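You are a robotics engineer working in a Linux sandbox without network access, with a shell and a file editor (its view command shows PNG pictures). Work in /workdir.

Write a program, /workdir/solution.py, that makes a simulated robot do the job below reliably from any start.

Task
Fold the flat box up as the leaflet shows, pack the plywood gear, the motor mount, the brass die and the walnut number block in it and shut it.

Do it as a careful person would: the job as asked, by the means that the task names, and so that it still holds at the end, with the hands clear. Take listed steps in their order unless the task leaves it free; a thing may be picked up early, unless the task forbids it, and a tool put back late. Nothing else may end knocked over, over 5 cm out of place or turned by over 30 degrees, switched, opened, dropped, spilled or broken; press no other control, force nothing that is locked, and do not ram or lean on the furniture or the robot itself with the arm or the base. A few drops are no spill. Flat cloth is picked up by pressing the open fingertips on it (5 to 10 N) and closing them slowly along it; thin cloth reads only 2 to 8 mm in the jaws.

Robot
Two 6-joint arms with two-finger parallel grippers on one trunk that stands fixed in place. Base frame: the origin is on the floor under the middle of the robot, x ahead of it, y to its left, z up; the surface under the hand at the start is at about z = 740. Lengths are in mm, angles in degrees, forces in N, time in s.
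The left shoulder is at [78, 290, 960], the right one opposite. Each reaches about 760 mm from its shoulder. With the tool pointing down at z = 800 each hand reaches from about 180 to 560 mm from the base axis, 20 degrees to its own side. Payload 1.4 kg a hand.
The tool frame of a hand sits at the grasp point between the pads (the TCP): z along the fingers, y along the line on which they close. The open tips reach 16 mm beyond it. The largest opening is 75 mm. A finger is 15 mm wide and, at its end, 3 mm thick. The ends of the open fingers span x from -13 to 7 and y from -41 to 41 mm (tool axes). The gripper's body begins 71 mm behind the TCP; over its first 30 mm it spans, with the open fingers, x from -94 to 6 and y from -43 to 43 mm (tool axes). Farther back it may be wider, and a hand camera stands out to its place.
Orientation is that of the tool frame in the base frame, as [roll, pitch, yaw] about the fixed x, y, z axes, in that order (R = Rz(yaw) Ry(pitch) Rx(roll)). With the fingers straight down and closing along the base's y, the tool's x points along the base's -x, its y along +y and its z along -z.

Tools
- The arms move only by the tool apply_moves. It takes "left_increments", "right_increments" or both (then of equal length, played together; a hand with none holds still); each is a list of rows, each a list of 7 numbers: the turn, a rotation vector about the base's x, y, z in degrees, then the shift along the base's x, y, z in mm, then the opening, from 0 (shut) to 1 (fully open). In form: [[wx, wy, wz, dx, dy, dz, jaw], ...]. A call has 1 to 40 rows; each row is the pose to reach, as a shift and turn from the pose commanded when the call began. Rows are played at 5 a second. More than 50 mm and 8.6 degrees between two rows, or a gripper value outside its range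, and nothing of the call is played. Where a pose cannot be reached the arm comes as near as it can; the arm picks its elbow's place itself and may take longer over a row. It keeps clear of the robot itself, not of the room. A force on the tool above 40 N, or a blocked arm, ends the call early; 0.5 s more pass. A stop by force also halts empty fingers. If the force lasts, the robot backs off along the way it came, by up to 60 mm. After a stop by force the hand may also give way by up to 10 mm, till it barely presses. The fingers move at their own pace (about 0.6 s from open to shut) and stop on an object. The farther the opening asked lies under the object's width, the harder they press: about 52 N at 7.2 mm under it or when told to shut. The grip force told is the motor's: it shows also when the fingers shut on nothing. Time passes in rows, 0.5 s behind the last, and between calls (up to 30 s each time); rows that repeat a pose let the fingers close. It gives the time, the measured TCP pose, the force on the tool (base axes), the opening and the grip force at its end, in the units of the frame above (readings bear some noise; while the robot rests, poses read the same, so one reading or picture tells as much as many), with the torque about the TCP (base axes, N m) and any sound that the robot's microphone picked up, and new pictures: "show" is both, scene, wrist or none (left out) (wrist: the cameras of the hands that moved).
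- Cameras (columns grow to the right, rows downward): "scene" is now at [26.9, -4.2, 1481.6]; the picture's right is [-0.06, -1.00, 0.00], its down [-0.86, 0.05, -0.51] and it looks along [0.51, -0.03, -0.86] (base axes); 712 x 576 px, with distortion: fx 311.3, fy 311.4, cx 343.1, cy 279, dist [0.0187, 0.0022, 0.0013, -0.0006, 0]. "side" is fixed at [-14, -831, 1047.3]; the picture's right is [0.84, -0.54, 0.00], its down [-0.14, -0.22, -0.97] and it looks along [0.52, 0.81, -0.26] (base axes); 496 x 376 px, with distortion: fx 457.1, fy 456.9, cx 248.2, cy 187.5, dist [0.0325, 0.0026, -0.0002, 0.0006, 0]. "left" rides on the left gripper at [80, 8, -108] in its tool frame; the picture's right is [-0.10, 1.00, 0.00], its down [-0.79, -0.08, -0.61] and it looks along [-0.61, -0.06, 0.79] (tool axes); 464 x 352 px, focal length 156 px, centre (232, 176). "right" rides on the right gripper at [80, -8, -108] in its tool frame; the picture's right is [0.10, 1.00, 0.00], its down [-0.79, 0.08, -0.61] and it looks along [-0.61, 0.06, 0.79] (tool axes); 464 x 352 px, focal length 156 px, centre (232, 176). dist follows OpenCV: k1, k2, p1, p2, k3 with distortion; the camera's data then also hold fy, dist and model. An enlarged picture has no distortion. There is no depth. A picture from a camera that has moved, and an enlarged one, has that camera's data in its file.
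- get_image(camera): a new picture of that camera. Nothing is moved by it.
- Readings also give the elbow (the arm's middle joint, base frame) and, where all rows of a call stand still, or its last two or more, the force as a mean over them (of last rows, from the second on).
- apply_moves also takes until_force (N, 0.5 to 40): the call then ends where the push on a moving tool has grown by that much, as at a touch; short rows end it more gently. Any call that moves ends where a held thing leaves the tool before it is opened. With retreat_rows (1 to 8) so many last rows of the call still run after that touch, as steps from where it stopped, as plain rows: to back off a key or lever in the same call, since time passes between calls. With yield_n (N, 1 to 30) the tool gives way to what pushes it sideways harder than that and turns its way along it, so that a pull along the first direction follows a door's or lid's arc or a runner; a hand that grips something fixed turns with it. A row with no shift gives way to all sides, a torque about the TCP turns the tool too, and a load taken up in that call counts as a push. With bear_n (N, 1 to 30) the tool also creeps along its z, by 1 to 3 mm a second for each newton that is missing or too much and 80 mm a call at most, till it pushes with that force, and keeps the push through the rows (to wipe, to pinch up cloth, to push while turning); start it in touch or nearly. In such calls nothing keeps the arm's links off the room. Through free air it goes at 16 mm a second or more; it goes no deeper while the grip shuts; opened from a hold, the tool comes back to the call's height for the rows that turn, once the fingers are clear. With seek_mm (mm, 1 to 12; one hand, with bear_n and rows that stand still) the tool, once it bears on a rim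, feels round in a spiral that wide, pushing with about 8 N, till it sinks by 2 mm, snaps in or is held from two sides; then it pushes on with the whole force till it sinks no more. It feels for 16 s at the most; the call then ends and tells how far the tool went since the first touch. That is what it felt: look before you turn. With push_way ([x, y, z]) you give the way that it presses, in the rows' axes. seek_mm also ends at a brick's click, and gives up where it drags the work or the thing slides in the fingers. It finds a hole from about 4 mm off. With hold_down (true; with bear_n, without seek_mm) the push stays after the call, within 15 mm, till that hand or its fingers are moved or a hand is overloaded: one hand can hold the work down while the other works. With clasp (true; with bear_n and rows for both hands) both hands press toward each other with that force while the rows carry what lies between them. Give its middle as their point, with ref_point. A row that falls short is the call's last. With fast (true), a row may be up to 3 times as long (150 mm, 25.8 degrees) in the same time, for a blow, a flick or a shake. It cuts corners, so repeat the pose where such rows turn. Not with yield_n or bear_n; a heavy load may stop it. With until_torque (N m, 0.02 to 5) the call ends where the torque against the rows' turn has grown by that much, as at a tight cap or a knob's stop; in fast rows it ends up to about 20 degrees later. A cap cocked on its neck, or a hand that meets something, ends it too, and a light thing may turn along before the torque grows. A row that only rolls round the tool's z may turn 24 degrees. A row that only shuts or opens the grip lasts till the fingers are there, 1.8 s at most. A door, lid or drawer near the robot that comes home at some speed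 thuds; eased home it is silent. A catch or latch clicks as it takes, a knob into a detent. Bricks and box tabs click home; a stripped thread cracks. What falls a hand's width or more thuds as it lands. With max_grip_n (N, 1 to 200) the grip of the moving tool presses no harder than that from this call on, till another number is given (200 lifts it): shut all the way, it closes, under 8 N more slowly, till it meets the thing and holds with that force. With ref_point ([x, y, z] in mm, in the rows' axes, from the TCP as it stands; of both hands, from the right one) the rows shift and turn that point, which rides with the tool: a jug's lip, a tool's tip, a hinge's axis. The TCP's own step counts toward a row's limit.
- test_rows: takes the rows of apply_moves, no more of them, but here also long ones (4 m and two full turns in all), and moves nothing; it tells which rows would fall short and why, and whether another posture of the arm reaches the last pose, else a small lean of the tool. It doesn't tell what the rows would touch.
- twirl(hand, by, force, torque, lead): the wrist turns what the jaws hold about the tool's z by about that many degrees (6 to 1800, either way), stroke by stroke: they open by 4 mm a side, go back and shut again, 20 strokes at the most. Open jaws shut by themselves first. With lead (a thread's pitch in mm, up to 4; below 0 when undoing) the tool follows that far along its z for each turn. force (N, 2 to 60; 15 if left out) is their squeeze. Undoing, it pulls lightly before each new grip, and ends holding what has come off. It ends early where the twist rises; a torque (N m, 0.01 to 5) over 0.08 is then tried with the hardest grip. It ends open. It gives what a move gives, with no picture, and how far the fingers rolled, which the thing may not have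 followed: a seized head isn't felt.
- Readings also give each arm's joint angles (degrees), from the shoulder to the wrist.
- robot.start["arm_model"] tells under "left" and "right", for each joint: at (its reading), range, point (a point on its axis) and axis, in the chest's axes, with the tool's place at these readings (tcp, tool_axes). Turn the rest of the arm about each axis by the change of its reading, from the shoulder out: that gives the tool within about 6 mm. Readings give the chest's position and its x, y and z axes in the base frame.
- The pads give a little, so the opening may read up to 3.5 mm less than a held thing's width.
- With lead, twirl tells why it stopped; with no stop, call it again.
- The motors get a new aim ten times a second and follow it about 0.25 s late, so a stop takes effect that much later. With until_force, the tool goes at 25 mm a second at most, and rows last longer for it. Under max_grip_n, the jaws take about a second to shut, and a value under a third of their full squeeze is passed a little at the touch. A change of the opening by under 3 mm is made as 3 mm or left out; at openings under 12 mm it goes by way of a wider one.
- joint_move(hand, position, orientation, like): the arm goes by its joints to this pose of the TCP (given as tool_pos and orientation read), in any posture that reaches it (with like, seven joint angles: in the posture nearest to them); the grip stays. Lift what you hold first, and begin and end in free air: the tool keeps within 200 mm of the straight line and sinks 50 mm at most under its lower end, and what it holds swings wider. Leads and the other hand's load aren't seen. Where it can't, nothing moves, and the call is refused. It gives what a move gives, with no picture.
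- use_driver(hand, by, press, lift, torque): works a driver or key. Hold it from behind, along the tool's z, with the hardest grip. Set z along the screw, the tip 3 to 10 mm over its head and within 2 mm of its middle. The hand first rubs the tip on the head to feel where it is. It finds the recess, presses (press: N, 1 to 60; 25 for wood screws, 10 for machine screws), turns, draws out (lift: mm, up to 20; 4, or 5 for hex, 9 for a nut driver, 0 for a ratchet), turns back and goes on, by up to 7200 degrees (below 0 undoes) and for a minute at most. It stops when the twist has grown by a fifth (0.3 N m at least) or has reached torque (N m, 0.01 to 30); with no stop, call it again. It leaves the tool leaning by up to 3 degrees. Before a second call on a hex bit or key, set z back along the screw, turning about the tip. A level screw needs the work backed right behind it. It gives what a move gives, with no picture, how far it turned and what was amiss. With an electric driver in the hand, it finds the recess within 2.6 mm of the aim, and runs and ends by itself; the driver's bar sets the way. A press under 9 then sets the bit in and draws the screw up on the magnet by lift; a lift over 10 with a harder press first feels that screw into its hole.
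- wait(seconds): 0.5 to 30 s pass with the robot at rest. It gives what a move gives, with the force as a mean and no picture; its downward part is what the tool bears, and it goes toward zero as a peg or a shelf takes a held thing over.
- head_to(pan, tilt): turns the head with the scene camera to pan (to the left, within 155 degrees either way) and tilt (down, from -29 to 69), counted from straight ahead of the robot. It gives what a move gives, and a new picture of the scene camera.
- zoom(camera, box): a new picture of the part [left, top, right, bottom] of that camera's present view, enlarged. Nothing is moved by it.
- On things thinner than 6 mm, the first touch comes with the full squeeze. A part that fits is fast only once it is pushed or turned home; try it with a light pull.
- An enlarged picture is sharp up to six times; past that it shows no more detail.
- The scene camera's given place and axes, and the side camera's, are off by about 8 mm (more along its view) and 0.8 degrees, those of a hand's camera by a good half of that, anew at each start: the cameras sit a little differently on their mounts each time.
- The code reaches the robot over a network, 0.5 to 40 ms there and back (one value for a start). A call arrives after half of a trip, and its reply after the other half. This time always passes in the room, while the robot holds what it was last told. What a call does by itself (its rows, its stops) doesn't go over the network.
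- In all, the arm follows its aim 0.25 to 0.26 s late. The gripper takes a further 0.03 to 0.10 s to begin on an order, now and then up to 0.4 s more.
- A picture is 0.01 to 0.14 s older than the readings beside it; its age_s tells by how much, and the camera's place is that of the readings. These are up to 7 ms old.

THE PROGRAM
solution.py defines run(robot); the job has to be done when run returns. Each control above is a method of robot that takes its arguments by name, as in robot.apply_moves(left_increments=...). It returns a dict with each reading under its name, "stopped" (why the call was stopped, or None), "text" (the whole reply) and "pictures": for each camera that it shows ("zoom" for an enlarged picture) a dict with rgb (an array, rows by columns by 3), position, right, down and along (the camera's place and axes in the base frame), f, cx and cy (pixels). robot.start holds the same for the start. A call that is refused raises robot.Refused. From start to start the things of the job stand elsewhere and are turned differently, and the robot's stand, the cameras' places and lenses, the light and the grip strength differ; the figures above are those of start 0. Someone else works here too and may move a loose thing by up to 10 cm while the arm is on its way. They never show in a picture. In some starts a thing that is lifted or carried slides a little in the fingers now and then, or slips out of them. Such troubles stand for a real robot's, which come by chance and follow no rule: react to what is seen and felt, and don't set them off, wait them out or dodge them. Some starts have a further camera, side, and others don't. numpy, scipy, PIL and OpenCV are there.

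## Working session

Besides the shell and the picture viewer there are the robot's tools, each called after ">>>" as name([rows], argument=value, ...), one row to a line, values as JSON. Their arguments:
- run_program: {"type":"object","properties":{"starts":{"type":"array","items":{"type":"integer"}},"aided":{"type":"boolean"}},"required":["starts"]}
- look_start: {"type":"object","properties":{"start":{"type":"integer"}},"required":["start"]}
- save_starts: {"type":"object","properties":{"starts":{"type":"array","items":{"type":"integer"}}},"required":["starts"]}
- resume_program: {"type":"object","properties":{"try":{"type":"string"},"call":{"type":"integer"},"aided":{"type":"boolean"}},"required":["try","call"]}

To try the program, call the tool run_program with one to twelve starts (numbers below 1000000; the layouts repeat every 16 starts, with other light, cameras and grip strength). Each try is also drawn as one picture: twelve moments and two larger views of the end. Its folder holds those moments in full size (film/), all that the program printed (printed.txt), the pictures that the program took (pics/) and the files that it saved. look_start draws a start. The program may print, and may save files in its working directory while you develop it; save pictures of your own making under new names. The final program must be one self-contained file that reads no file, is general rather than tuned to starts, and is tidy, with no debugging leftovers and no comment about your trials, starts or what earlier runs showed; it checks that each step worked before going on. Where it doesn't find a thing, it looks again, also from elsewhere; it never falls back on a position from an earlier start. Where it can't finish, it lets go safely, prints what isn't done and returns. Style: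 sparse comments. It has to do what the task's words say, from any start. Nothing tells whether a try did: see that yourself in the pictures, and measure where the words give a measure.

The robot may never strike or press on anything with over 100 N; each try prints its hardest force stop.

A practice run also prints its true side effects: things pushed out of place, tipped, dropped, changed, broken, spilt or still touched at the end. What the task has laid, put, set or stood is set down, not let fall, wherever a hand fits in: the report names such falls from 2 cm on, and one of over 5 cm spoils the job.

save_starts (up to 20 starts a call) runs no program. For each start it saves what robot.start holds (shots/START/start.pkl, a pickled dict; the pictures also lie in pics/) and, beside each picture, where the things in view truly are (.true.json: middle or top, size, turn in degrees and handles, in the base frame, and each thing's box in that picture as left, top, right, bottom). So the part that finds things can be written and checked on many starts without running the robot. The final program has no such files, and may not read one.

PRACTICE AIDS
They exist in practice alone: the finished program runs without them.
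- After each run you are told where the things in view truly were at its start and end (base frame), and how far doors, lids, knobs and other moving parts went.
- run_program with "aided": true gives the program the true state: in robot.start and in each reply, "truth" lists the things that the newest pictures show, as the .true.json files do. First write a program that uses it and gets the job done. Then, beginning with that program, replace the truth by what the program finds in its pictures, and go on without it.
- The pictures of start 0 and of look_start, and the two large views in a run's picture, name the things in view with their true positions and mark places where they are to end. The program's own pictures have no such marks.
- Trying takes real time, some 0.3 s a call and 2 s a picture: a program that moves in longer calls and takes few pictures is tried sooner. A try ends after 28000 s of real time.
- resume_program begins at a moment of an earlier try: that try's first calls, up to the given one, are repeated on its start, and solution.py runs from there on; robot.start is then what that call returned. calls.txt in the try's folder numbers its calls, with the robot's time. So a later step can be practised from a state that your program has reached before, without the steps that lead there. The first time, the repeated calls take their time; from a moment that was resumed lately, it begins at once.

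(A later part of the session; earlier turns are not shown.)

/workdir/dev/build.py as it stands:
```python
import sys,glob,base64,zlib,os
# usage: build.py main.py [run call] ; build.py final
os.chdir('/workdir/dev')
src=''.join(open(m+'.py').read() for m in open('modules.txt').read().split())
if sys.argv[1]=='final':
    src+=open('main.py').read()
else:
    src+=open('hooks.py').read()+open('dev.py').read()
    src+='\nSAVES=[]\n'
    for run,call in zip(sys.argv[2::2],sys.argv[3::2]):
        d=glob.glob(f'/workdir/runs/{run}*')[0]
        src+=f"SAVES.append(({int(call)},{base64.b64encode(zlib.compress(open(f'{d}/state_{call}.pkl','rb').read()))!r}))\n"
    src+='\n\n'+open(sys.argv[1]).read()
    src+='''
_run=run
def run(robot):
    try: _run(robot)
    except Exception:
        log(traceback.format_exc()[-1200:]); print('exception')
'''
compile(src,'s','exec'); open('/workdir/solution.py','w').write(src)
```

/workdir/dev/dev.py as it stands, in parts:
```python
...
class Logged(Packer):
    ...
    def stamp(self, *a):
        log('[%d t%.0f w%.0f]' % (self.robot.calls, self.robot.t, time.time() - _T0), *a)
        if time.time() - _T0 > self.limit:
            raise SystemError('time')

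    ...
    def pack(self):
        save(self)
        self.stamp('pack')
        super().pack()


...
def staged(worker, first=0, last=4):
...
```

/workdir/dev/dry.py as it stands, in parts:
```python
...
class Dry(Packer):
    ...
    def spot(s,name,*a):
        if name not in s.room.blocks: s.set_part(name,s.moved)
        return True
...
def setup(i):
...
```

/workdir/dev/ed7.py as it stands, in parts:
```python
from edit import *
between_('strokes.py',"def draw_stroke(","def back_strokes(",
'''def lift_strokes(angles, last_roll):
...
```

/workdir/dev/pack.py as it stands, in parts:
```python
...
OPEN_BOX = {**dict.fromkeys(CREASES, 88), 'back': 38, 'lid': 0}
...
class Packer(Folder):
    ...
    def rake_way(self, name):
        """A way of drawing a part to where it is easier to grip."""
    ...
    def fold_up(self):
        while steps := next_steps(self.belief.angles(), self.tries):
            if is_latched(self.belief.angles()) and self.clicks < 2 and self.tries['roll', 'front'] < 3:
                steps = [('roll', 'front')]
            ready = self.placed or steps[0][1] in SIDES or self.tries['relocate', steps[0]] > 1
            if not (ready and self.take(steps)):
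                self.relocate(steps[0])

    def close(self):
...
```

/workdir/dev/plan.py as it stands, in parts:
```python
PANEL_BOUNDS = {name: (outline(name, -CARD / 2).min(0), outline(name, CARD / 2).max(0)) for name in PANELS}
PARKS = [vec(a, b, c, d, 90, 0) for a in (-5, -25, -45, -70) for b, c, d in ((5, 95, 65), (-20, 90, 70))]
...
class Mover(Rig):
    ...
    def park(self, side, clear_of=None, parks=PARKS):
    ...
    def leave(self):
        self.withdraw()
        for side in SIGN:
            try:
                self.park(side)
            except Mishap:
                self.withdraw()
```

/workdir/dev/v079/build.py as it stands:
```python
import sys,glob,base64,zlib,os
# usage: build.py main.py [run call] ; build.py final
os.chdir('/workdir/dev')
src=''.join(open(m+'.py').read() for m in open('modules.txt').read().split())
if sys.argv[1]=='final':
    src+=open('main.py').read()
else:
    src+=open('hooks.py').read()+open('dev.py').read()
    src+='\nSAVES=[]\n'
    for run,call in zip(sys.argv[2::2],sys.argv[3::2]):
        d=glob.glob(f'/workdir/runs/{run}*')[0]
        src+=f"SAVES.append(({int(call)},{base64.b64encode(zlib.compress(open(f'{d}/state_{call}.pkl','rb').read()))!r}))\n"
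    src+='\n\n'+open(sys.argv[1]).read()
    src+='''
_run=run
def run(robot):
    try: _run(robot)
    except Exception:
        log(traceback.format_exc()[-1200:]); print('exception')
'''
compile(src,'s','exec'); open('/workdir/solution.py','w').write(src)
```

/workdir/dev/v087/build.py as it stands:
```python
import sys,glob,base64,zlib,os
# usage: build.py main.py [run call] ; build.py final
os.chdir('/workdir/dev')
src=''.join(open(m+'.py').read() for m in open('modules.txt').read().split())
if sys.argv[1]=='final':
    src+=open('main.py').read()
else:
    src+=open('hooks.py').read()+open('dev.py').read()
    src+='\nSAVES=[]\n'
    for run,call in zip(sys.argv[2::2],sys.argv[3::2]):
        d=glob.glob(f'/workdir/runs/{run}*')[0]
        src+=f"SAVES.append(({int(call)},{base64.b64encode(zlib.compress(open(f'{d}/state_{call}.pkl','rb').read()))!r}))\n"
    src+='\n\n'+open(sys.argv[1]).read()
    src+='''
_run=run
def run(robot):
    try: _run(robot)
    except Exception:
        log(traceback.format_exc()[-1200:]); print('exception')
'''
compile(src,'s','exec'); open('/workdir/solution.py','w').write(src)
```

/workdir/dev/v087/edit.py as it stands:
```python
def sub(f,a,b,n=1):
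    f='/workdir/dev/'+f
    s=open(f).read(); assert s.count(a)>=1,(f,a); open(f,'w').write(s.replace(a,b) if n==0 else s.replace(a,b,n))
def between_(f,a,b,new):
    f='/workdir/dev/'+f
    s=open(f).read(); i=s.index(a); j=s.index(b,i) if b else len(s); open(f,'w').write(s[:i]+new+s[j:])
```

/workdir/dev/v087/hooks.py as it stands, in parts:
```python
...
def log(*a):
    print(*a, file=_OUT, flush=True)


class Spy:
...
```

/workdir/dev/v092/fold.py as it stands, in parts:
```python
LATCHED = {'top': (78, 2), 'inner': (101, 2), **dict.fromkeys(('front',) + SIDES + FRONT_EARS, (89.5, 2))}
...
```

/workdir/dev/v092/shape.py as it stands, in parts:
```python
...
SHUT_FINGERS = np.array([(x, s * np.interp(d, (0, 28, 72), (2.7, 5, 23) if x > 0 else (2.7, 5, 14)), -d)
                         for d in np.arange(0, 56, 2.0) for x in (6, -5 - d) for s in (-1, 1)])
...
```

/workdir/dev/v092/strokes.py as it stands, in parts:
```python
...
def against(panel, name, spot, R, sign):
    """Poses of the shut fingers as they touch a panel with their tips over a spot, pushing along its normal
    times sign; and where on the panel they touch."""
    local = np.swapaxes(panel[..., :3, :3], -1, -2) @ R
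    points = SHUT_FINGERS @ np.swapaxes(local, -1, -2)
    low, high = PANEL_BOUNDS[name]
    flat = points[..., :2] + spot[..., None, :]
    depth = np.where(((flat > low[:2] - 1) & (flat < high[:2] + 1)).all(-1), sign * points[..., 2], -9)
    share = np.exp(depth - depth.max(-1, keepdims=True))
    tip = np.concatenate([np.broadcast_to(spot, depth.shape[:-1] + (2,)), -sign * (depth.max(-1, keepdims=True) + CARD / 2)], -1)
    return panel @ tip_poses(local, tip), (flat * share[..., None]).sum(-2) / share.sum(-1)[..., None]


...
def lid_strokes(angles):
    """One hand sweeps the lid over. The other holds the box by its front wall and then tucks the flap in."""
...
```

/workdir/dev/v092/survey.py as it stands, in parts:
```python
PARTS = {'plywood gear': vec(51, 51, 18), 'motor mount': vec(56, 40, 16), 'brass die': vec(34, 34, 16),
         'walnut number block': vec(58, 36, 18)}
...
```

```bash
cd /workdir/dev; export OMP_NUM_THREADS=1 OPENBLAS_NUM_THREADS=1; cat > mem2.py <<'E'
import resource,sys
rss=lambda:resource.getrusage(resource.RUSAGE_SELF).ru_maxrss/1e3
from dry import *
print('import',rss())
last=[rss()]
def prof(frame,event,arg):
    if event=='return':
        r=rss()
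        if r>last[0]+10:
            f=frame; names=[]
            while f and len(names)<6: names.append(f.f_code.co_name); f=f.f_back
            print('%.0f'%r,names,flush=True); last[0]=r
sys.setprofile(prof)
w=setup(15)
sys.setprofile(None); print('setup',rss())
for side in ('left','right'): w.park(side,parks=PARKS[::-1])
sys.setprofile(prof)
w.rake_way('walnut number block' if 'walnut number block' in PARTS else list(PARTS)[3])
sys.setprofile(None); print(rss())
E
timeout 200 python3 mem2.py; cat lib.py; cat survey.py
```

```text
import 86.516
100 ['_unary_dispatcher', '__init__', 'colour_gains', '__init__', '__init__', '__init__']
111 ['log_tint', '__init__', 'colour_gains', '__init__', '__init__', '__init__']
122 ['_clip_dispatcher', 'between', '__init__', 'colour_gains', '__init__', '__init__']
137 ['dstack', '__init__', 'colour_gains', '__init__', '__init__', '__init__']
152 ['apply', 'project', 'find_table', 'map_room', 'setup', '<module>']
163 ['pixels', 'project', 'find_table', 'map_room', 'setup', '<module>']
176 ['pixels', 'project', '<genexpr>', 'scores', 'find_leaflet', 'map_room']
193 ['_arrays_for_stack_dispatcher', '_stack_dispatcher', 'pixels', 'project', '<genexpr>', 'find_things']
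setup 198.672
198.672
import sys; sys.path.insert(0,'/workdir/dev')
from off import *
for _f in open('/workdir/dev/modules.txt').read().split():
    exec(compile(open(f'/workdir/dev/{_f}.py').read(),_f+'.py','exec'))
np.set_printoptions(precision=2,suppress=True,linewidth=200)
def overlay(view,poses,k=2,gain=1.4,found=True):
    im=cv2.resize(np.clip(view.rgb*gain,0,255).astype(np.uint8),None,fx=k,fy=k,interpolation=cv2.INTER_CUBIC)
    for n,T in poses.items():
        c=outline(n,CARD/2)
        for a,b in zip(c,np.roll(c,-1,0)):
            X=apply(inv(view.T)@T,np.linspace(a,b,8)); X=X[X[:,2]>20]
            if len(X)>1: cv2.polylines(im,[np.int32(((view.pixels(X)+.5)*k-.5)*16)],False,(255,0,0),1,cv2.LINE_AA,4)
    if found:
      for n,(rim,nor,seen) in getattr(view,'found',{}).items():
        for s in seen: cv2.circle(im,tuple(np.int32(((s+.5)*k-.5)*16)),24,(0,255,0),-1,cv2.LINE_AA,4)
    return im
def rundir(run,start=''):
    return sorted(glob.glob(f'/workdir/runs/{int(run):03d}_start{start}*'))[0]
def records(d):
    out=[]
    with open(d+'/rec.pkl','rb') as f:
        while True:
            try: out.append(pickle.load(f))
            except EOFError: return out


PARTS = {'plywood gear': vec(51, 51, 18), 'motor mount': vec(56, 40, 16), 'brass die': vec(34, 34, 16),
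         'walnut number block': vec(58, 36, 18)}
ROUND = 'plywood gear', 'brass die'
# Ranges of tint and hue.
PART_COLOURS = {'motor mount': (-0.18, 0.25, -0.05, 0.06), 'brass die': (0.5, 1.6, 0.04, 0.2),
                'walnut number block': (0.35, 1.1, -0.17, -0.045)}
LEAFLET, LEAFLET_SLOPE = vec(420, 335), 63


def find_table(views):
    """The table's top as a block, with x pointing away from the robot, and the walls at its other edges.
    An edge that is out of view is taken to leave room for the arms at rest."""
    grid = plan_grid((450, 0), 1100, 5, TABLE_Z)
    px = views[-1].project(grid)
    table, inside = views[-1].sample(np.max([view.table for view in views], 0), px) > 0.5, views[-1].inside(px)
    labels = ndimage.label(ndimage.binary_opening(table, iterations=2))[0]
    table = (labels > 0) & (np.bincount(labels.ravel())[labels] > 200)
    rim = table & ~ndimage.binary_erosion(table)
    points, clear = grid[rim], ndimage.binary_erosion(inside, iterations=3)[rim]
    ways = turns(2, np.arange(0, 360, 0.5))[:, :, 0]
    reach = points @ ways.T
    ends = np.quantile(reach, 0.995, 0)
    support = (np.abs(reach[clear] - ends + 3) < 6).sum(0)
    sides = support.reshape(4, -1).sum(0).argmax() + 180 * np.arange(4)
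    sides = np.roll(sides, 2 - ends[sides].argmin())
    T = pose(rz(sides[0] / 2), (0, 0, TABLE_Z))
    walls = {'wall %d' % k: (pose(rz(i / 2), ways[i] * max(ends[i], 560 * (support[i] < 20))), vec(0, -2000, 0), vec(500, 2000, 2500))
             for k, i in enumerate(sides) if k != 2}
    return (T, np.r_[-ends[sides[2:]], -500], np.r_[ends[sides[:2]], 500]), walls


def find_leaflet(views, table):
    """The leaflet leans away from the robot. Gives it as a block, and the share of its outline that shows."""
    view = views[-1]
    blue = np.max([v.table for v in views], 0)
    bright = np.median(view.light[view.table > 0.5]) * 1.2
    paper = np.max([between(v.tint, -0.05, 0.3, 0.06) * (v.light > bright) for v in views], 0) * (1 - blue)
    half = LEAFLET[0] / 2
    rim = np.array([(x, 0, 0, -1) for x in np.linspace(-half, half, 22)[1:-1]]
                   + [(s * half, y, s, 0) for s in (-1, 1) for y in np.arange(10, 160, 20)])

    def scores(places, heading, off):
        R = rz(heading - 90) @ rx(LEAFLET_SLOPE)
        inner, outer = (view.project(places[..., None, :] + (rim[:, :2] + k * rim[:, 2:]) @ R[:, :2].T) for k in (-off, off))
        return (view.sample(paper, inner) * (0.1 + view.sample(blue, outer)) - view.sample(blue, inner)).mean(-1)

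    best = 0, np.degrees(np.arctan2(table[0][1, 0], table[0][0, 0])), 600, -100
    for span, cell, turn in ((500, 12, 25), (15, 3, 5)):
        grid, middle, best = plan_grid(best[2:], span, cell, TABLE_Z).reshape(-1, 3), best[1], (-np.inf,)
        for heading in middle + np.linspace(-turn, turn, 11):
            score = scores(grid, heading, cell + 3)
            best = max(best, (score.max(), heading, *grid[score.argmax(), :2]))
    T = pose(rz(best[1] - 90) @ rx(LEAFLET_SLOPE), (*best[2:], TABLE_Z))
    return (T, vec(-half, 0, -150), vec(half, LEAFLET[1], 0)), best[0]


def find_things(view, table, known, height=28):
    """Low blocks round the small, coloured things on the table, apart from the outlines that are known."""
    mask = np.zeros(view.size[::-1], np.uint8)
    for corners in known:
        view.fill(mask, corners, 1)
    grid = plan_grid((450, 0), 900, 3, TABLE_Z)
    px = view.project(grid)
    coloured = ((np.abs(view.tint) > 0.25) | (view.hue > 0.1)) * (1 - view.table)
    foot, top = (ndimage.binary_fill_holes(view.sample(coloured, view.project(grid + z * UP)) > 0.5) for z in (0, height - 4))
    foot &= (block_gap(apply(inv(table[0]), grid), *table[1:]) < -10) & ~ndimage.binary_dilation(view.sample(mask, px), iterations=5)
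    labels = ndimage.label(ndimage.binary_opening(foot & top, iterations=3))[0]
    things = []
    for number, window in enumerate(ndimage.find_objects(labels), 1):
        centre, size, turn = cv2.minAreaRect(np.float32(grid[window][labels[window] == number][:, :2]))
        if max(size) < 190:
            half = vec(*size, 0) / 2 + (3, 3, 0)
            things.append((pose(rz(turn), (*centre, TABLE_Z)), -half, half + height * UP))
    return things


def top_of(block):
    T, low, high = block
    return apply(T, [(x, y, high[2]) for x, y in (low[:2], (high[0], low[1]), high[:2], (low[0], high[1]))])


def is_gone(view, block):
    """Whether the bare table shows where something lay."""
    T, _, high = block
    points = plan_grid((0, 0), 0.6 * high[:2], 3, high[2] / 2).reshape(-1, 3)
    return view.sample(view.table, view.project(apply(T, points))).mean() > 0.6


def part_face(name, points):
    """How much of its colour a part's top face has at these points of its own plane."""
    x, y = np.abs(points[..., 0]), np.abs(points[..., 1])
    radius, half = np.hypot(x, y), PARTS[name] / 2
    if name == 'brass die':
        depth = half[0] - radius
    else:
        depth = np.minimum(half[0] - x, half[1] - y)
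        depth = np.minimum(depth, radius - 11 if name == 'motor mount' else np.maximum(np.maximum(x - 20, y - 5), 0.2))
    return np.clip(depth / 2 + 0.5, 0, 1)


def find_gear(view, centre, span, floor):
    """Plywood has nearly the card's colour, so the gear is known by its ring of fourteen teeth."""
    for span, cell in ((span, 2), (6, 1)):
        patch = plan_grid((0, 0), 28, cell, 0) @ (1, 1j, 0)
        grid = plan_grid(centre[:2], span + 28, cell, floor + PARTS['plywood gear'][2])
        light = np.log(view.sample(view.light, view.project(grid)) + 8)
        fine = np.clip(light - cv2.GaussianBlur(light, (0, 0), 3.5 / cell), -0.2, 0.2)
        ring = np.exp(-((np.abs(patch) - 23.7) / 2.3) ** 2)
        wave = ring * np.exp(14j * np.angle(patch))
        even, odd, power = (cv2.matchTemplate(image, np.float32(weights / ring.sum()), cv2.TM_CCORR)
                            for image, weights in ((fine, wave.real), (fine, wave.imag), (fine ** 2, ring)))
        score = 1.6 * np.hypot(even, odd) / np.sqrt(power + 2e-4)
        i, j = np.unravel_index(score.argmax(), score.shape)
        centre = grid[i + len(patch) // 2, j + len(patch) // 2]
    return pose(p=(*centre[:2], floor)), score[i, j]


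def find_part(view, name, centre, span, table, floor=TABLE_Z):
    """The pose of a part's underside within span of a place, and how well it matches (1 at best).
    Much else is grey, so the mount has to fit more closely, and the walls beyond the table are left out."""
    if name == 'plywood gear':
        return find_gear(view, centre, span, floor)
    size, colours = PARTS[name], PART_COLOURS[name]
    like = between(view.tint, *colours[:2], 0.1) * between(view.hue, *colours[2:], 0.025)
    best = 0, 0, *centre[:2]
    step = 180 if name in ROUND else 12
    yaws, lean = np.arange(0, 180, step), np.zeros(2)
    for span, cell in ((span, 2), (6, 1)):
        patch = plan_grid((0, 0), np.hypot(*size[:2]) / 2 + 3, cell, 0)
        grid = plan_grid(best[2:], span + patch.max(), cell, floor + size[2])
        px = view.project(grid)
        light = view.sample(view.light, px) + 1
        image = view.sample(like, px) * light / cv2.dilate(cv2.blur(light, (5, 5)), np.ones((24 // cell,) * 2, np.uint8))
        image *= block_gap(apply(inv(table[0]), grid), *table[1:]) < 2
        best = (-np.inf,)
        for yaw in yaws:
            top, *sides = (part_face(name, (patch - np.r_[k * lean, 0]) @ rz(yaw)) for k in (0, 0.3, 0.6, 0.9))
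            template = np.float32(np.maximum(top, 0.4 * np.max(sides, 0)))
            score = cv2.matchTemplate(image, template, cv2.TM_CCOEFF_NORMED)
            score *= np.clip(cv2.matchTemplate(image, template, cv2.TM_CCORR) / template.sum() / 0.4, 0, 1)
            i, j = np.unravel_index(score.argmax(), score.shape)
            best = max(best, (score[i, j], yaw, *grid[i + len(patch) // 2, j + len(patch) // 2, :2]))
        ray = view.T[:3, 3] - (*best[2:], floor + size[2])
        yaws, lean = best[1] + np.linspace(-0.7, 0.7, 9) * step, ray[:2] / (ray[2] + size[2]) * size[2]
    return pose(rz(best[1]), (*best[2:], floor)), 1 - (1 - best[0]) * (2.1 if name == 'motor mount' else 1)
```

```bash
cd /workdir/dev; python3 - <<'E'
from edit import sub
sub('dev.py',"log('[%d t%.0f w%.0f]' % (self.robot.calls, self.robot.t, time.time() - _T0), *a)","log('[%d t%.0f w%.0f m%.0f]' % (self.robot.calls, self.robot.t, time.time() - _T0, __import__('resource').getrusage(0).ru_maxrss / 1e3), *a)")
E
cat > r_short.py <<'E'
def run(robot):
    import resource
    log('limits', resource.getrlimit(resource.RLIMIT_AS), resource.getrlimit(resource.RLIMIT_CPU))
    Logged.limit = 170
    staged(Logged(Spy(robot)))
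E
python3 build.py r_short.py; export OMP_NUM_THREADS=1 OPENBLAS_NUM_THREADS=1; cat > mem3.py <<'E'
import resource,sys
rss=lambda:resource.getrusage(resource.RUSAGE_SELF).ru_maxrss/1e3
from dry import *
last=[rss()]
def prof(frame,event,arg):
    if event=='return':
        r=rss()
        if r>last[0]+15:
            f=frame; names=[]
            while f and len(names)<7: names.append(f.f_code.co_name); f=f.f_back
            print('%.0f'%r,names,flush=True); last[0]=r
w=setup(15)
sys.setprofile(prof)
for side in ('left','right'): w.park(side,parks=PARKS[::-1])
w.fold_up(); w.pack(); w.close(); w.leave()
sys.setprofile(None); print(rss())
E
(timeout 400 python3 mem3.py > /tmp/m3 2>&1 &)
```

```text
(no output)
```

>>> run_program(starts=[159,154], aided=true)

```text
start 159: the program ran to its end; ended at 158 s after 76 calls; force stops 0; side effects: none; picture: runs/093_start159/film.png
truly, at the start (base frame, mm): flat box middle [345.0, -180.0, 741.0], turned 112.0 degrees; plywood gear middle [511.0, 93.0, 749.0], turned -29.0 degrees; flat box inside top [344.0, -181.0, 743.0], turned 112.0 degrees; motor mount middle [609.0, -89.0, 748.0], turned 149.0 degrees; brass die middle [656.0, -37.0, 748.0], turned 114.0 degrees; walnut number block middle [710.0, 95.0, 749.0], turned 30.0 degrees; flat box back wall middle [246.0, -220.0, 741.0], turned to -0.0 degrees (shut 90.0, open 0.0); flat box left side middle [387.0, -284.0, 741.0], turned to 0.0 degrees (shut 90.0, open 0.0); flat box front wall middle [445.0, -140.0, 741.0], turned to -0.0 degrees (shut 90.0, open 0.0); flat box right side middle [303.0, -76.0, 741.0], turned to 0.0 degrees (shut 90.0, open 0.0); flat box left back ear middle [288.0, -324.0, 741.0], turned to 0.0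 degrees (shut 90.0, open 0.0); flat box wall top middle [471.0, -129.0, 741.0], turned to -0.0 degrees (shut 90.0, open 0.0); flat box left front ear middle [487.0, -244.0, 741.0], turned to -0.0 degrees (shut 90.0, open 0.0); flat box right back ear middle [204.0, -116.0, 741.0], turned to 0.0 degrees (shut 90.0, open 0.0); flat box right front ear middle [403.0, -36.0, 741.0], turned to -0.0 degrees (shut 90.0, open 0.0); flat box inner wall middle [498.0, -118.0, 741.0], turned to -0.0 degrees (shut 90.0, open 0.0)
truly, at the end (base frame, mm): flat box middle [343.0, -185.0, 742.0], turned 111.0 degrees; plywood gear middle [511.0, 93.0, 749.0], turned -29.0 degrees; flat box inside top [341.0, -186.0, 743.0], turned 111.0 degrees; motor mount middle [609.0, -89.0, 748.0], turned 149.0 degrees; brass die middle [656.0, -37.0, 748.0], turned 114.0 degrees; walnut number block middle [710.0, 95.0, 749.0], turned 30.0 degrees; flat box right side middle [310.0, -101.0, 767.0], turned to 82.9 degrees (shut 90.0, open 0.0); flat box right back ear middle [211.0, -140.0, 767.0], turned to -0.4 degrees (shut 90.0, open 0.0); flat box right front ear middle [410.0, -62.0, 767.0], turned to -0.4 degrees (shut 90.0, open 0.0); flat box back wall middle [243.0, -224.0, 742.0], turned to -0.0 degrees (shut 90.0, open 0.0); flat box front wall middle [443.0, -146.0, 742.0], turned to 0.0 degrees (shut 90.0, open 0.0); flat box wall top middle [470.0, -136.0, 742.0], turned to -0.0 degrees (shut 90.0, open 0.0); flat box inner wall middle [496.0, -126.0, 742.0], turned to -0.0 degrees (shut 90.0, open 0.0); flat box left side middle [383.0, -290.0, 742.0], turned to 0.2 degrees (shut 90.0, open 0.0); flat box right lid wing middle [108.0, -167.0, 742.0], turned to 0.0 degrees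 (shut 90.0, open 0.0); flat box left back ear middle [284.0, -328.0, 742.0], turned to 0.2 degrees (shut 90.0, open 0.0)
truly, parts that move: flat box back wall turns from 90 (shut) to 0 (open) degrees: -0 at the start, -0 to 0.1 on the way, -0 at the end; flat box left side turns from 90 (shut) to 0 (open) degrees: 0 at the start, 0 to 0.2 on the way, 0.2 at the end; flat box front wall turns from 90 (shut) to 0 (open) degrees: -0 at the start, -0 to 0.2 on the way, 0 at the end; flat box right side turns from 90 (shut) to 0 (open) degrees: 0 at the start, 0 to 140.4 on the way, 82.9 at the end; flat box left back ear turns from 90 (shut) to 0 (open) degrees: 0 at the start, 0 to 0.2 on the way, 0.2 at the end; flat box wall top turns from 90 (shut) to 0 (open) degrees: -0 at the start, -0 to -0 on the way, -0 at the end; flat box left front ear turns from 90 (shut) to 0 (open) degrees: -0 at the start, -0 to 0.3 on the way, 0.3 at the end; flat box right back ear turns from 90 (shut) to 0 (open) degrees: 0 at the start, -8.9 to 0.3 on the way, -0.4 at the end
exception

start 154: the program ran to its end; ended at 162 s after 75 calls; force stops 0; side effects: none; picture: runs/093_start154/film.png
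truly, at the start (base frame, mm): flat box middle [323.0, -173.0, 741.0], turned 138.0 degrees; plywood gear middle [554.0, 11.0, 749.0], turned 29.0 degrees; flat box inside top [322.0, -174.0, 743.0], turned 138.0 degrees; motor mount middle [667.0, -63.0, 748.0], turned 62.0 degrees; brass die middle [580.0, -116.0, 748.0], turned 37.0 degrees; walnut number block middle [675.0, 75.0, 749.0], turned 173.0 degrees; flat box back wall middle [251.0, -253.0, 741.0], turned to -0.0 degrees (shut 90.0, open 0.0); flat box left back ear middle [335.0, -327.0, 741.0], turned to 0.0 degrees (shut 90.0, open 0.0); flat box left side middle [406.0, -248.0, 741.0], turned to 0.0 degrees (shut 90.0, open 0.0); flat box lid middle [183.0, -329.0, 741.0], turned to 0.0 degrees (shut 90.0, open 0.0); flat box right back ear middle [168.0, -178.0, 741.0], turned to 0.0 degrees (shut 90.0, open 0.0); flat box right side middle [239.0, -98.0, 741.0], turned to 0.0 degrees (shut 90.0, open 0.0); flat box front wall middle [395.0, -93.0, 741.0], turned to -0.0 degrees (shut 90.0, open 0.0); flat box left lid wing middle [257.0, -399.0, 741.0], turned to 0.0 degrees (shut 90.0, open 0.0); flat box left front ear middle [478.0, -168.0, 741.0], turned to -0.0 degrees (shut 90.0, open 0.0); flat box wall top middle [414.0, -71.0, 741.0], turned to -0.0 degrees (shut 90.0, open 0.0)
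truly, at the end (base frame, mm): flat box middle [323.0, -175.0, 741.0], turned 138.0 degrees; plywood gear middle [554.0, 11.0, 749.0], turned 29.0 degrees; flat box inside top [322.0, -177.0, 743.0], turned 138.0 degrees; motor mount middle [667.0, -63.0, 748.0], turned 62.0 degrees; brass die middle [580.0, -116.0, 748.0], turned 37.0 degrees; walnut number block middle [675.0, 75.0, 749.0], turned 173.0 degrees; flat box right side middle [243.0, -104.0, 757.0], turned to 36.7 degrees (shut 90.0, open 0.0); flat box right front ear middle [315.0, -24.0, 757.0], turned to 0.0 degrees (shut 90.0, open 0.0); flat box right back ear middle [172.0, -184.0, 757.0], turned to 0.0 degrees (shut 90.0, open 0.0); flat box front wall middle [394.0, -95.0, 742.0], turned to 0.1 degrees (shut 90.0, open 0.0); flat box back wall middle [251.0, -255.0, 742.0], turned to 0.0 degrees (shut 90.0, open 0.0); flat box wall top middle [414.0, -74.0, 742.0], turned to -0.0 degrees (shut 90.0, open 0.0); flat box inner wall middle [432.0, -53.0, 742.0], turned to -0.0 degrees (shut 90.0, open 0.0); flat box left side middle [406.0, -250.0, 742.0], turned to 0.1 degrees (shut 90.0, open 0.0); flat box right lid wing middle [105.0, -266.0, 742.0], turned to 0.1 degrees (shut 90.0, open 0.0); flat box left front ear middle [478.0, -170.0, 742.0], turned to 0.0 degrees (shut 90.0, open 0.0)
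truly, parts that move: flat box back wall turns from 90 (shut) to 0 (open) degrees: -0 at the start, -0 to -0 on the way, 0 at the end; flat box left back ear turns from 90 (shut) to 0 (open) degrees: 0 at the start, 0 to 0.1 on the way, 0.1 at the end; flat box left side turns from 90 (shut) to 0 (open) degrees: 0 at the start, 0 to 0.1 on the way, 0.1 at the end; flat box lid turns from 90 (shut) to 0 (open) degrees: 0 at the start, 0 to 0 on the way, 0 at the end; flat box right back ear turns from 90 (shut) to 0 (open) degrees: 0 at the start, 0 to 0 on the way, 0 at the end; flat box right side turns from 90 (shut) to 0 (open) degrees: 0 at the start, 0 to 73 on the way, 36.7 at the end; flat box front wall turns from 90 (shut) to 0 (open) degrees: -0 at the start, -0 to 0.2 on the way, 0.1 at the end; flat box left lid wing turns from 90 (shut) to 0 (open) degrees: 0 at the start, 0 to 0 on the way, 0 at the end
exception
```

```bash
cd /workdir/runs; cat 093_start159/log.txt | cut -c1-200 | head -40; grep -E "^\[|places|limits" 093_start154/log.txt | cut -c1-160; cat /tmp/m3
```

```text
limits (-1, -1) (-1, -1)
      locate True [ 333.9 -167.1   22.3] [ 345. -180.   22.]
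[47 t99 w101 m331] surveyed box 348,-171,23 e3,9,1.3 | fe- 8/-0! leaflet 486,-376 gear 506,105 mount 608,-75 die 652,-21 block 702,110 8018 589,176
[48 t99 w105 m331] s47 ('prise', 'side+') right 15 15
    m54 g0 box 348,-173,23 e3,9,1.2 | s+ 24/25 fe- 1/-0
[57 t121 w127 m331] s56 ('prise', 'side+') right 16 16
    m64 g0 box 347,-178,23 e3,9,1.1 | s+ 41/40
[67 t135 w147 m331] s66 ('bend', 'side+') right 14 14
    m73 g0 box 346,-177,23 e3,8,1.5 | s+ 83/83
[76 t157 w176 m331] s75 ('prise', 'side-') right 15 15
  STAGE MISHAP SystemError time ['fold_up', 'take', 'take', 'attempt', 'stamp']
tion.py", line 2769, in run
    try: _run(robot)
         ~~~~^^^^^^^
  File "solution.py", line 2765, in run
    staged(Logged(Spy(robot)))
    ~~~~~~^^^^^^^^^^^^^^^^^^^^
  File "solution.py", line 2714, in staged
    worker.persist(logged(stage))
    ~~~~~~~~~~~~~~^^^^^^^^^^^^^^^
  File "solution.py", line 2469, in persist
    return stage()
  File "solution.py", line 2704, in call
    try: stage()
         ~~~~~^^
  File "solution.py", line 2448, in fold_up
    if not (ready and self.take(steps)):
                      ~~~~~~~~~^^^^^^^
  File "solution.py", line 2651, in take
    ok = super().take(steps)
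  File "solution.py", line 2115, in take
    self.attempt(getattr(self, step[0]), outcome(step, self.belief.angles()), *found[1:])
    ~~~~~~~~~~~~^^^^^^^^^^^^^^^^^^^^^^^^^^^^^^^^^^^^^^^^^^^^^^^^^^^^^^^^^^^^^^^^^^^^^^^^^
  File "solution.py", line 2657, in attempt
    self.stamp('s%d' % self.began, *what, way.side, '%.0f' % way.score, '%.0f' % self.score if self.score else '')
    ~~~~~~~~~~^^^^^^^^^^^^^^^^^^^^^^^^^^^^^^^^^^^^^^^^^^^^^^^^^^^^^^^^^^^^^^^^^^^^^^^^^^^^^^^^^^^^^^^^^^^^^^^^^^^^
  File "solution.py", line 2645, in stamp
    raise SystemError('time')
SystemError: time

limits (-1, -1) (-1, -1)
[46 t103 w108 m331] surveyed box 306,-173,47 e-17,-0,-0.7 |  leaflet 393,-415 gear 538,6 mount 650,-69 die 562,-120 block 658,69 8018 511,159
[47 t103 w112 m331] s46 ('prise', 'side+') right 9 9
[58 t133 w144 m331] s57 ('prise', 'side+') right 9 9
[66 t147 w162 m331] s65 ('prise', 'side+') right 1 1
[75 t161 w180 m331] s74 ('prise', 'side-') right 15 15
199 ['turns', 'links', 'arm_balls', 'park', '<module>']
227 ['_all', 'against', 'sweep_stroke', 'ear_strokes', '<genexpr>', 'coming_steps', 'best_places']
242 ['where', 'against', 'sweep_stroke', 'ear_strokes', '<genexpr>', 'coming_steps', 'best_places']
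258 ['_amax', 'against', 'sweep_stroke', 'ear_strokes', '<genexpr>', 'coming_steps', 'best_places']
298 ['_sum', 'against', 'sweep_stroke', 'ear_strokes', '<genexpr>', 'coming_steps', 'best_places']
332 ['_amax', 'against', 'lid_strokes', 'strokes_for', 'coming_steps', 'best_places', 'best_places']
376 ['_sum', 'against', 'lid_strokes', 'strokes_for', 'coming_steps', 'best_places', 'best_places']
   places 23s [(173, 17), (173, 17), (171, 17), (171, 17)]
409 ['_broadcast_to_dispatcher', 'against', 'lid_strokes', 'strokes_for', 'take', 'take', 'close']
453 ['_sum', 'against', 'lid_strokes', 'strokes_for', 'take', 'take', 'close']
452.708
```

```bash
cd /workdir/dev; free -m; ps aux --sort=-rss | head -5 | cut -c1-160; python3 - <<'E'
from edit import sub
sub('strokes.py',"""    points = SHUT_FINGERS @ np.swapaxes(local, -1, -2)
    low, high = PANEL_BOUNDS[name]
    flat = points[..., :2] + spot[..., None, :]
""","""    points = np.float32(SHUT_FINGERS) @ np.float32(np.swapaxes(local, -1, -2))
    low, high = PANEL_BOUNDS[name]
    flat = points[..., :2] + np.float32(spot[..., None, :])
""")
E
cat > r_short.py <<'E'
def run(robot):
    import faulthandler
    faulthandler.enable(_OUT)
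    Logged.limit = 430
    staged(Logged(Spy(robot)))
E
python3 build.py r_short.py; export OMP_NUM_THREADS=1 OPENBLAS_NUM_THREADS=1; python3 - <<'E'
from dry import *
import resource
w=setup(15); a={**OPEN_BOX,**{k:v[0] for k,v in LATCHED.items()}}
t=time.time(); s=lid_strokes(a); print([(x.T.dtype,x.T.shape) for x in s],time.time()-t,resource.getrusage(0).ru_maxrss/1e3)
E
```

```text
               total        used        free      shared  buff/cache   available
Mem:            3984         387        3313          13         547        3597
Swap:              0           0           0
USER       PID %CPU %MEM    VSZ   RSS TTY      STAT START   TIME COMMAND
root         1  0.3  0.3  66104 14168 ?        S<Ll Dec25   3:55 /process_api --firecracker-init --addr 0.0.0.0:2024 --max-ws-buffer-size 32768 --block-local-co
agent    19690  0.0  0.1   7112  4204 ?        R    19:47   0:00 ps aux --sort=-rss
agent      440  0.0  0.0   6132  3616 ?        Ss   Dec25   0:03 bash /dev/fd/3
[(dtype('float64'), (329, 21, 4, 4)), (dtype('float64'), (244, 21, 4, 4))] 1.2269458770751953 249.684
```

>>> run_program(starts=[159,154], aided=true)

```text
start 159: the program ran to its end; ended at 359 s after 171 calls; force stops 0; side effects: none; picture: runs/094_start159/film.png
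truly, at the start (base frame, mm): flat box middle [345.0, -180.0, 741.0], turned 112.0 degrees; plywood gear middle [511.0, 93.0, 749.0], turned -29.0 degrees; flat box inside top [344.0, -181.0, 743.0], turned 112.0 degrees; motor mount middle [609.0, -89.0, 748.0], turned 149.0 degrees; brass die middle [656.0, -37.0, 748.0], turned 114.0 degrees; walnut number block middle [710.0, 95.0, 749.0], turned 30.0 degrees; flat box back wall middle [246.0, -220.0, 741.0], turned to -0.0 degrees (shut 90.0, open 0.0); flat box left side middle [387.0, -284.0, 741.0], turned to 0.0 degrees (shut 90.0, open 0.0); flat box front wall middle [445.0, -140.0, 741.0], turned to -0.0 degrees (shut 90.0, open 0.0); flat box right side middle [303.0, -76.0, 741.0], turned to 0.0 degrees (shut 90.0, open 0.0); flat box left back ear middle [288.0, -324.0, 741.0], turned to 0.0 degrees (shut 90.0, open 0.0); flat box wall top middle [471.0, -129.0, 741.0], turned to -0.0 degrees (shut 90.0, open 0.0); flat box left front ear middle [487.0, -244.0, 741.0], turned to -0.0 degrees (shut 90.0, open 0.0); flat box right back ear middle [204.0, -116.0, 741.0], turned to 0.0 degrees (shut 90.0, open 0.0); flat box right front ear middle [403.0, -36.0, 741.0], turned to -0.0 degrees (shut 90.0, open 0.0); flat box inner wall middle [498.0, -118.0, 741.0], turned to -0.0 degrees (shut 90.0, open 0.0)
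truly, at the end (base frame, mm): flat box middle [404.0, -67.0, 742.0], turned 162.0 degrees; plywood gear middle [514.0, 174.0, 749.0], turned -23.0 degrees; flat box inside top [403.0, -69.0, 743.0], turned 162.0 degrees; motor mount middle [609.0, -89.0, 748.0], turned 149.0 degrees; brass die middle [656.0, -37.0, 748.0], turned 114.0 degrees; walnut number block middle [623.0, 49.0, 749.0], turned 29.0 degrees; flat box inner wall middle [454.0, 88.0, 747.0], turned to 12.0 degrees (shut 90.0, open 0.0); flat box wall top middle [446.0, 62.0, 742.0], turned to 1.4 degrees (shut 90.0, open 0.0); flat box front wall middle [437.0, 35.0, 742.0], turned to -0.0 degrees (shut 90.0, open 0.0); flat box right front ear middle [350.0, 63.0, 767.0], turned to -0.7 degrees (shut 90.0, open 0.0); flat box left front ear middle [522.0, 7.0, 767.0], turned to -0.4 degrees (shut 90.0, open 0.0); flat box right side middle [317.0, -39.0, 767.0], turned to 79.2 degrees (shut 90.0, open 0.0); flat box left side middle [489.0, -95.0, 767.0], turned to 82.7 degrees (shut 90.0, open 0.0); carriage middle [594.0, 163.0, 754.0], turned -124.0 degrees; flat box back wall middle [371.0, -170.0, 741.0], turned to 0.0 degrees (shut 90.0, open 0.0); flat box lid flap middle [310.0, -359.0, 741.0], turned to 0.0 degrees (shut 90.0, open 0.0)
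truly, parts that move: flat box back wall turns from 90 (shut) to 0 (open) degrees: -0 at the start, -0 to 0.2 on the way, 0 at the end; flat box left side turns from 90 (shut) to 0 (open) degrees: 0 at the start, 0 to 140.4 on the way, 82.7 at the end; flat box front wall turns from 90 (shut) to 0 (open) degrees: -0 at the start, -0.2 to 0.3 on the way, -0 at the end; flat box right side turns from 90 (shut) to 0 (open) degrees: 0 at the start, 0 to 139.9 on the way, 79.2 at the end; flat box left back ear turns from 90 (shut) to 0 (open) degrees: 0 at the start, -8.9 to 0.1 on the way, -0.4 at the end; flat box wall top turns from 90 (shut) to 0 (open) degrees: -0 at the start, -0.1 to 11.3 on the way, 1.4 at the end; flat box left front ear turns from 90 (shut) to 0 (open) degrees: -0 at the start, -8.7 to 0.1 on the way, -0.4 at the end; flat box right back ear turns from 90 (shut) to 0 (open) degrees: 0 at the start, -8 to 0.1 on the way, -0.7 at the end
exception

start 154: the program ran to its end; ended at 360 s after 145 calls; force stops 0; side effects: none; picture: runs/094_start154/film.png
truly, at the start (base frame, mm): flat box middle [323.0, -173.0, 741.0], turned 138.0 degrees; plywood gear middle [554.0, 11.0, 749.0], turned 29.0 degrees; flat box inside top [322.0, -174.0, 743.0], turned 138.0 degrees; motor mount middle [667.0, -63.0, 748.0], turned 62.0 degrees; brass die middle [580.0, -116.0, 748.0], turned 37.0 degrees; walnut number block middle [675.0, 75.0, 749.0], turned 173.0 degrees; flat box back wall middle [251.0, -253.0, 741.0], turned to -0.0 degrees (shut 90.0, open 0.0); flat box left back ear middle [335.0, -327.0, 741.0], turned to 0.0 degrees (shut 90.0, open 0.0); flat box left side middle [406.0, -248.0, 741.0], turned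 to 0.0 degrees (shut 90.0, open 0.0); flat box lid middle [183.0, -329.0, 741.0], turned to 0.0 degrees (shut 90.0, open 0.0); flat box right back ear middle [168.0, -178.0, 741.0], turned to 0.0 degrees (shut 90.0, open 0.0); flat box right side middle [239.0, -98.0, 741.0], turned to 0.0 degrees (shut 90.0, open 0.0); flat box front wall middle [395.0, -93.0, 741.0], turned to -0.0 degrees (shut 90.0, open 0.0); flat box left lid wing middle [257.0, -399.0, 741.0], turned to 0.0 degrees (shut 90.0, open 0.0); flat box left front ear middle [478.0, -168.0, 741.0], turned to -0.0 degrees (shut 90.0, open 0.0); flat box wall top middle [414.0, -71.0, 741.0], turned to -0.0 degrees (shut 90.0, open 0.0)
truly, at the end (base frame, mm): flat box middle [418.0, -83.0, 741.0], turned 158.0 degrees; plywood gear middle [566.0, -210.0, 749.0], turned 45.0 degrees; flat box inside top [418.0, -85.0, 743.0], turned 158.0 degrees; motor mount middle [667.0, -63.0, 748.0], turned 62.0 degrees; brass die middle [580.0, -116.0, 748.0], turned 37.0 degrees; walnut number block middle [616.0, 95.0, 749.0], turned 173.0 degrees; flat box right side middle [334.0, -49.0, 767.0], turned to 80.4 degrees (shut 90.0, open 0.0); flat box right back ear middle [294.0, -148.0, 767.0], turned to -1.1 degrees (shut 90.0, open 0.0); flat box back wall middle [378.0, -183.0, 742.0], turned to 0.0 degrees (shut 90.0, open 0.0); flat box right front ear middle [374.0, 51.0, 767.0], turned to -1.1 degrees (shut 90.0, open 0.0); flat box left side middle [502.0, -117.0, 767.0], turned to 82.6 degrees (shut 90.0, open 0.0); flat box front wall middle [459.0, 16.0, 742.0], turned to 0.3 degrees (shut 90.0, open 0.0); flat box left back ear middle [462.0, -216.0, 767.0], turned to -0.8 degrees (shut 90.0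, open 0.0); flat box wall top middle [469.0, 43.0, 742.0], turned to -0.0 degrees (shut 90.0, open 0.0); flat box right lid wing middle [244.0, -242.0, 742.0], turned to 0.1 degrees (shut 90.0, open 0.0); flat box lid middle [340.0, -277.0, 742.0], turned to -0.0 degrees (shut 90.0, open 0.0)
truly, parts that move: flat box back wall turns from 90 (shut) to 0 (open) degrees: -0 at the start, -0 to 0.4 on the way, 0 at the end; flat box left back ear turns from 90 (shut) to 0 (open) degrees: 0 at the start, -9.7 to 0.2 on the way, -0.8 at the end; flat box left side turns from 90 (shut) to 0 (open) degrees: 0 at the start, 0 to 140.7 on the way, 82.6 at the end; flat box lid turns from 90 (shut) to 0 (open) degrees: 0 at the start, -0.1 to 0 on the way, -0 at the end; flat box right back ear turns from 90 (shut) to 0 (open) degrees: 0 at the start, -3.2 to 0 on the way, -1.1 at the end; flat box right side turns from 90 (shut) to 0 (open) degrees: 0 at the start, 0 to 136.1 on the way, 80.4 at the end; flat box front wall turns from 90 (shut) to 0 (open) degrees: -0 at the start, -0 to 0.3 on the way, 0.3 at the end; flat box left lid wing turns from 90 (shut) to 0 (open) degrees: 0 at the start, 0 to 0.2 on the way, 0.2 at the end
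exception
```

```bash
cd /workdir/runs; for s in 159 154; do grep -E "^\[|places|MISHAP" 094_start$s/log.txt | cut -c1-130; done; cd ../dev; python3 build.py final; python3 chk.py; cp ../solution.py final_v6.py; diff final_v5.py final_v6.py
```

```text
[46 t93 w118 m334] surveyed box 348,-171,23 e3,9,1.2 |  leaflet 483,-379 gear 507,105 mount 608,-75 die 652,-21 block 703,111 8018
[47 t93 w122 m334] s46 ('prise', 'side+') right 15 15
    MISHAP the box is not as it was ['prise', 'arrive']
[55 t115 w144 m334] s54 ('prise', 'side+') right 15 15
[64 t128 w165 m334] s63 ('prise', 'side+') right 15 15
[74 t143 w185 m334] s73 ('bend', 'side+') right 14 14
[83 t165 w217 m334] s82 ('prise', 'side-') right 15 15
[93 t182 w240 m334] s92 ('prise', 'side-') right 15 15
[102 t197 w260 m334] s101 ('bend', 'side-') right 14 14
[110 t219 w283 m334] relocate ('prise', 'top')
    places 20s [(173, 17), (173, 17), (172, 17), (171, 17)]
[111 t219 w305 m334] transfer plywood gear left 9 9 False
    MISHAP stopped in row 7 (left hand): the held thing left the tool; the commanded pose is now the measured one ['transfer', 'fo
[121 t254 w328 m334] transfer plywood gear left 9 8 False
[133 t276 w348 m348] rake walnut number block left 10
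[138 t291 w362 m355] rake walnut number block left 13
[143 t302 w374 m355] rake walnut number block left 15
[148 t314 w386 m355] rake walnut number block left 16
[153 t326 w396 m355] s110 carry [400. -60.] 74.0 right 16 27
[162 t339 w415 m355] s161 ('prise', 'top') left 3 -5
[171 t358 w440 m355] s170 ('prise', 'top') left 3 -5
  STAGE MISHAP SystemError time ['fold_up', 'take', 'take', 'attempt', 'stamp']
[46 t102 w117 m330] surveyed box 306,-173,47 e-17,-0,-0.7 |  leaflet 393,-415 die 561,-120 block 658,70 6018 511,159 gear 538,7 mo
[47 t102 w122 m330] s46 ('prise', 'side+') right 9 9
[58 t132 w158 m330] s57 ('prise', 'side+') right 9 9
[66 t147 w178 m330] s65 ('prise', 'side+') right 2 2
[75 t160 w202 m330] s74 ('prise', 'side-') right 15 15
[84 t174 w221 m330] s83 ('prise', 'side-') right 15 15
[92 t187 w239 m330] s91 ('bend', 'side-') right 10 10
[100 t208 w267 m330] no way for [('bend', 'side+')]
[100 t208 w267 m330] relocate ('bend', 'side+')
    places 30s [(186, 18), (98, 9), (97, 9), (97, 9)]
[101 t208 w299 m330] transfer plywood gear right 7 8 False
[112 t258 w331 m330] rake walnut number block left 19
[118 t272 w342 m330] s100 carry [400. -80.] 68.0 right 15 
[126 t283 w357 m330] s125 ('bend', 'side+') right 15 7
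[135 t308 w383 m330] s134 ('bend', 'side+') right 13 5
[143 t329 w405 m330] no way for [('prise', 'top')]
[143 t329 w405 m330] relocate ('prise', 'top')
    places 51s [(180, 18), (179, 18), (90, 9), (32, 4)]
[145 t329 w483 m331] s144 ('prise', 'top') left 2 -6
  STAGE MISHAP SystemError time ['fold_up', 'take', 'take', 'attempt', 'stamp']
unused ['__getitem__']
open/print ["            print('Not done: %s, because %s.' % (undone, trouble))"]
longest 156
1035a1036,1039
> def batches(items):
>     return np.array_split(items, len(items) // 200 + 1)
> 
> 
1049,1050c1053,1055
<         balls = hand_balls(T, self.opening)
<         slack = np.minimum(table_slack(balls + FLOOR_Z * UP, HAND), box_slack(balls, shapes, touched, HAND)).min(1)
---
>         hands = (hand_balls(some, self.opening) for some in batches(T))
>         slack = np.concatenate([np.minimum(table_slack(balls + FLOOR_Z * UP, HAND), box_slack(balls, shapes, touched, HAND)).min(1)
>                                 for balls in hands])
1737c1742
<     points = SHUT_FINGERS @ np.swapaxes(local, -1, -2)
---
>     points = np.float32(SHUT_FINGERS) @ np.float32(np.swapaxes(local, -1, -2))
1739c1744
<     flat = points[..., :2] + spot[..., None, :]
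---
>     flat = points[..., :2] + np.float32(spot[..., None, :])
2372c2377,2378
<         gap = self.room.gap(rim_points(panel_poses(boxes, self.belief.angles()), PANELS)[0][:, ::4]).min(1)
---
>         rims = (rim_points(panel_poses(some, self.belief.angles()), PANELS)[0][:, ::4] for some in batches(boxes))
>         gap = np.concatenate([self.room.gap(points).min(1) for points in rims])
```

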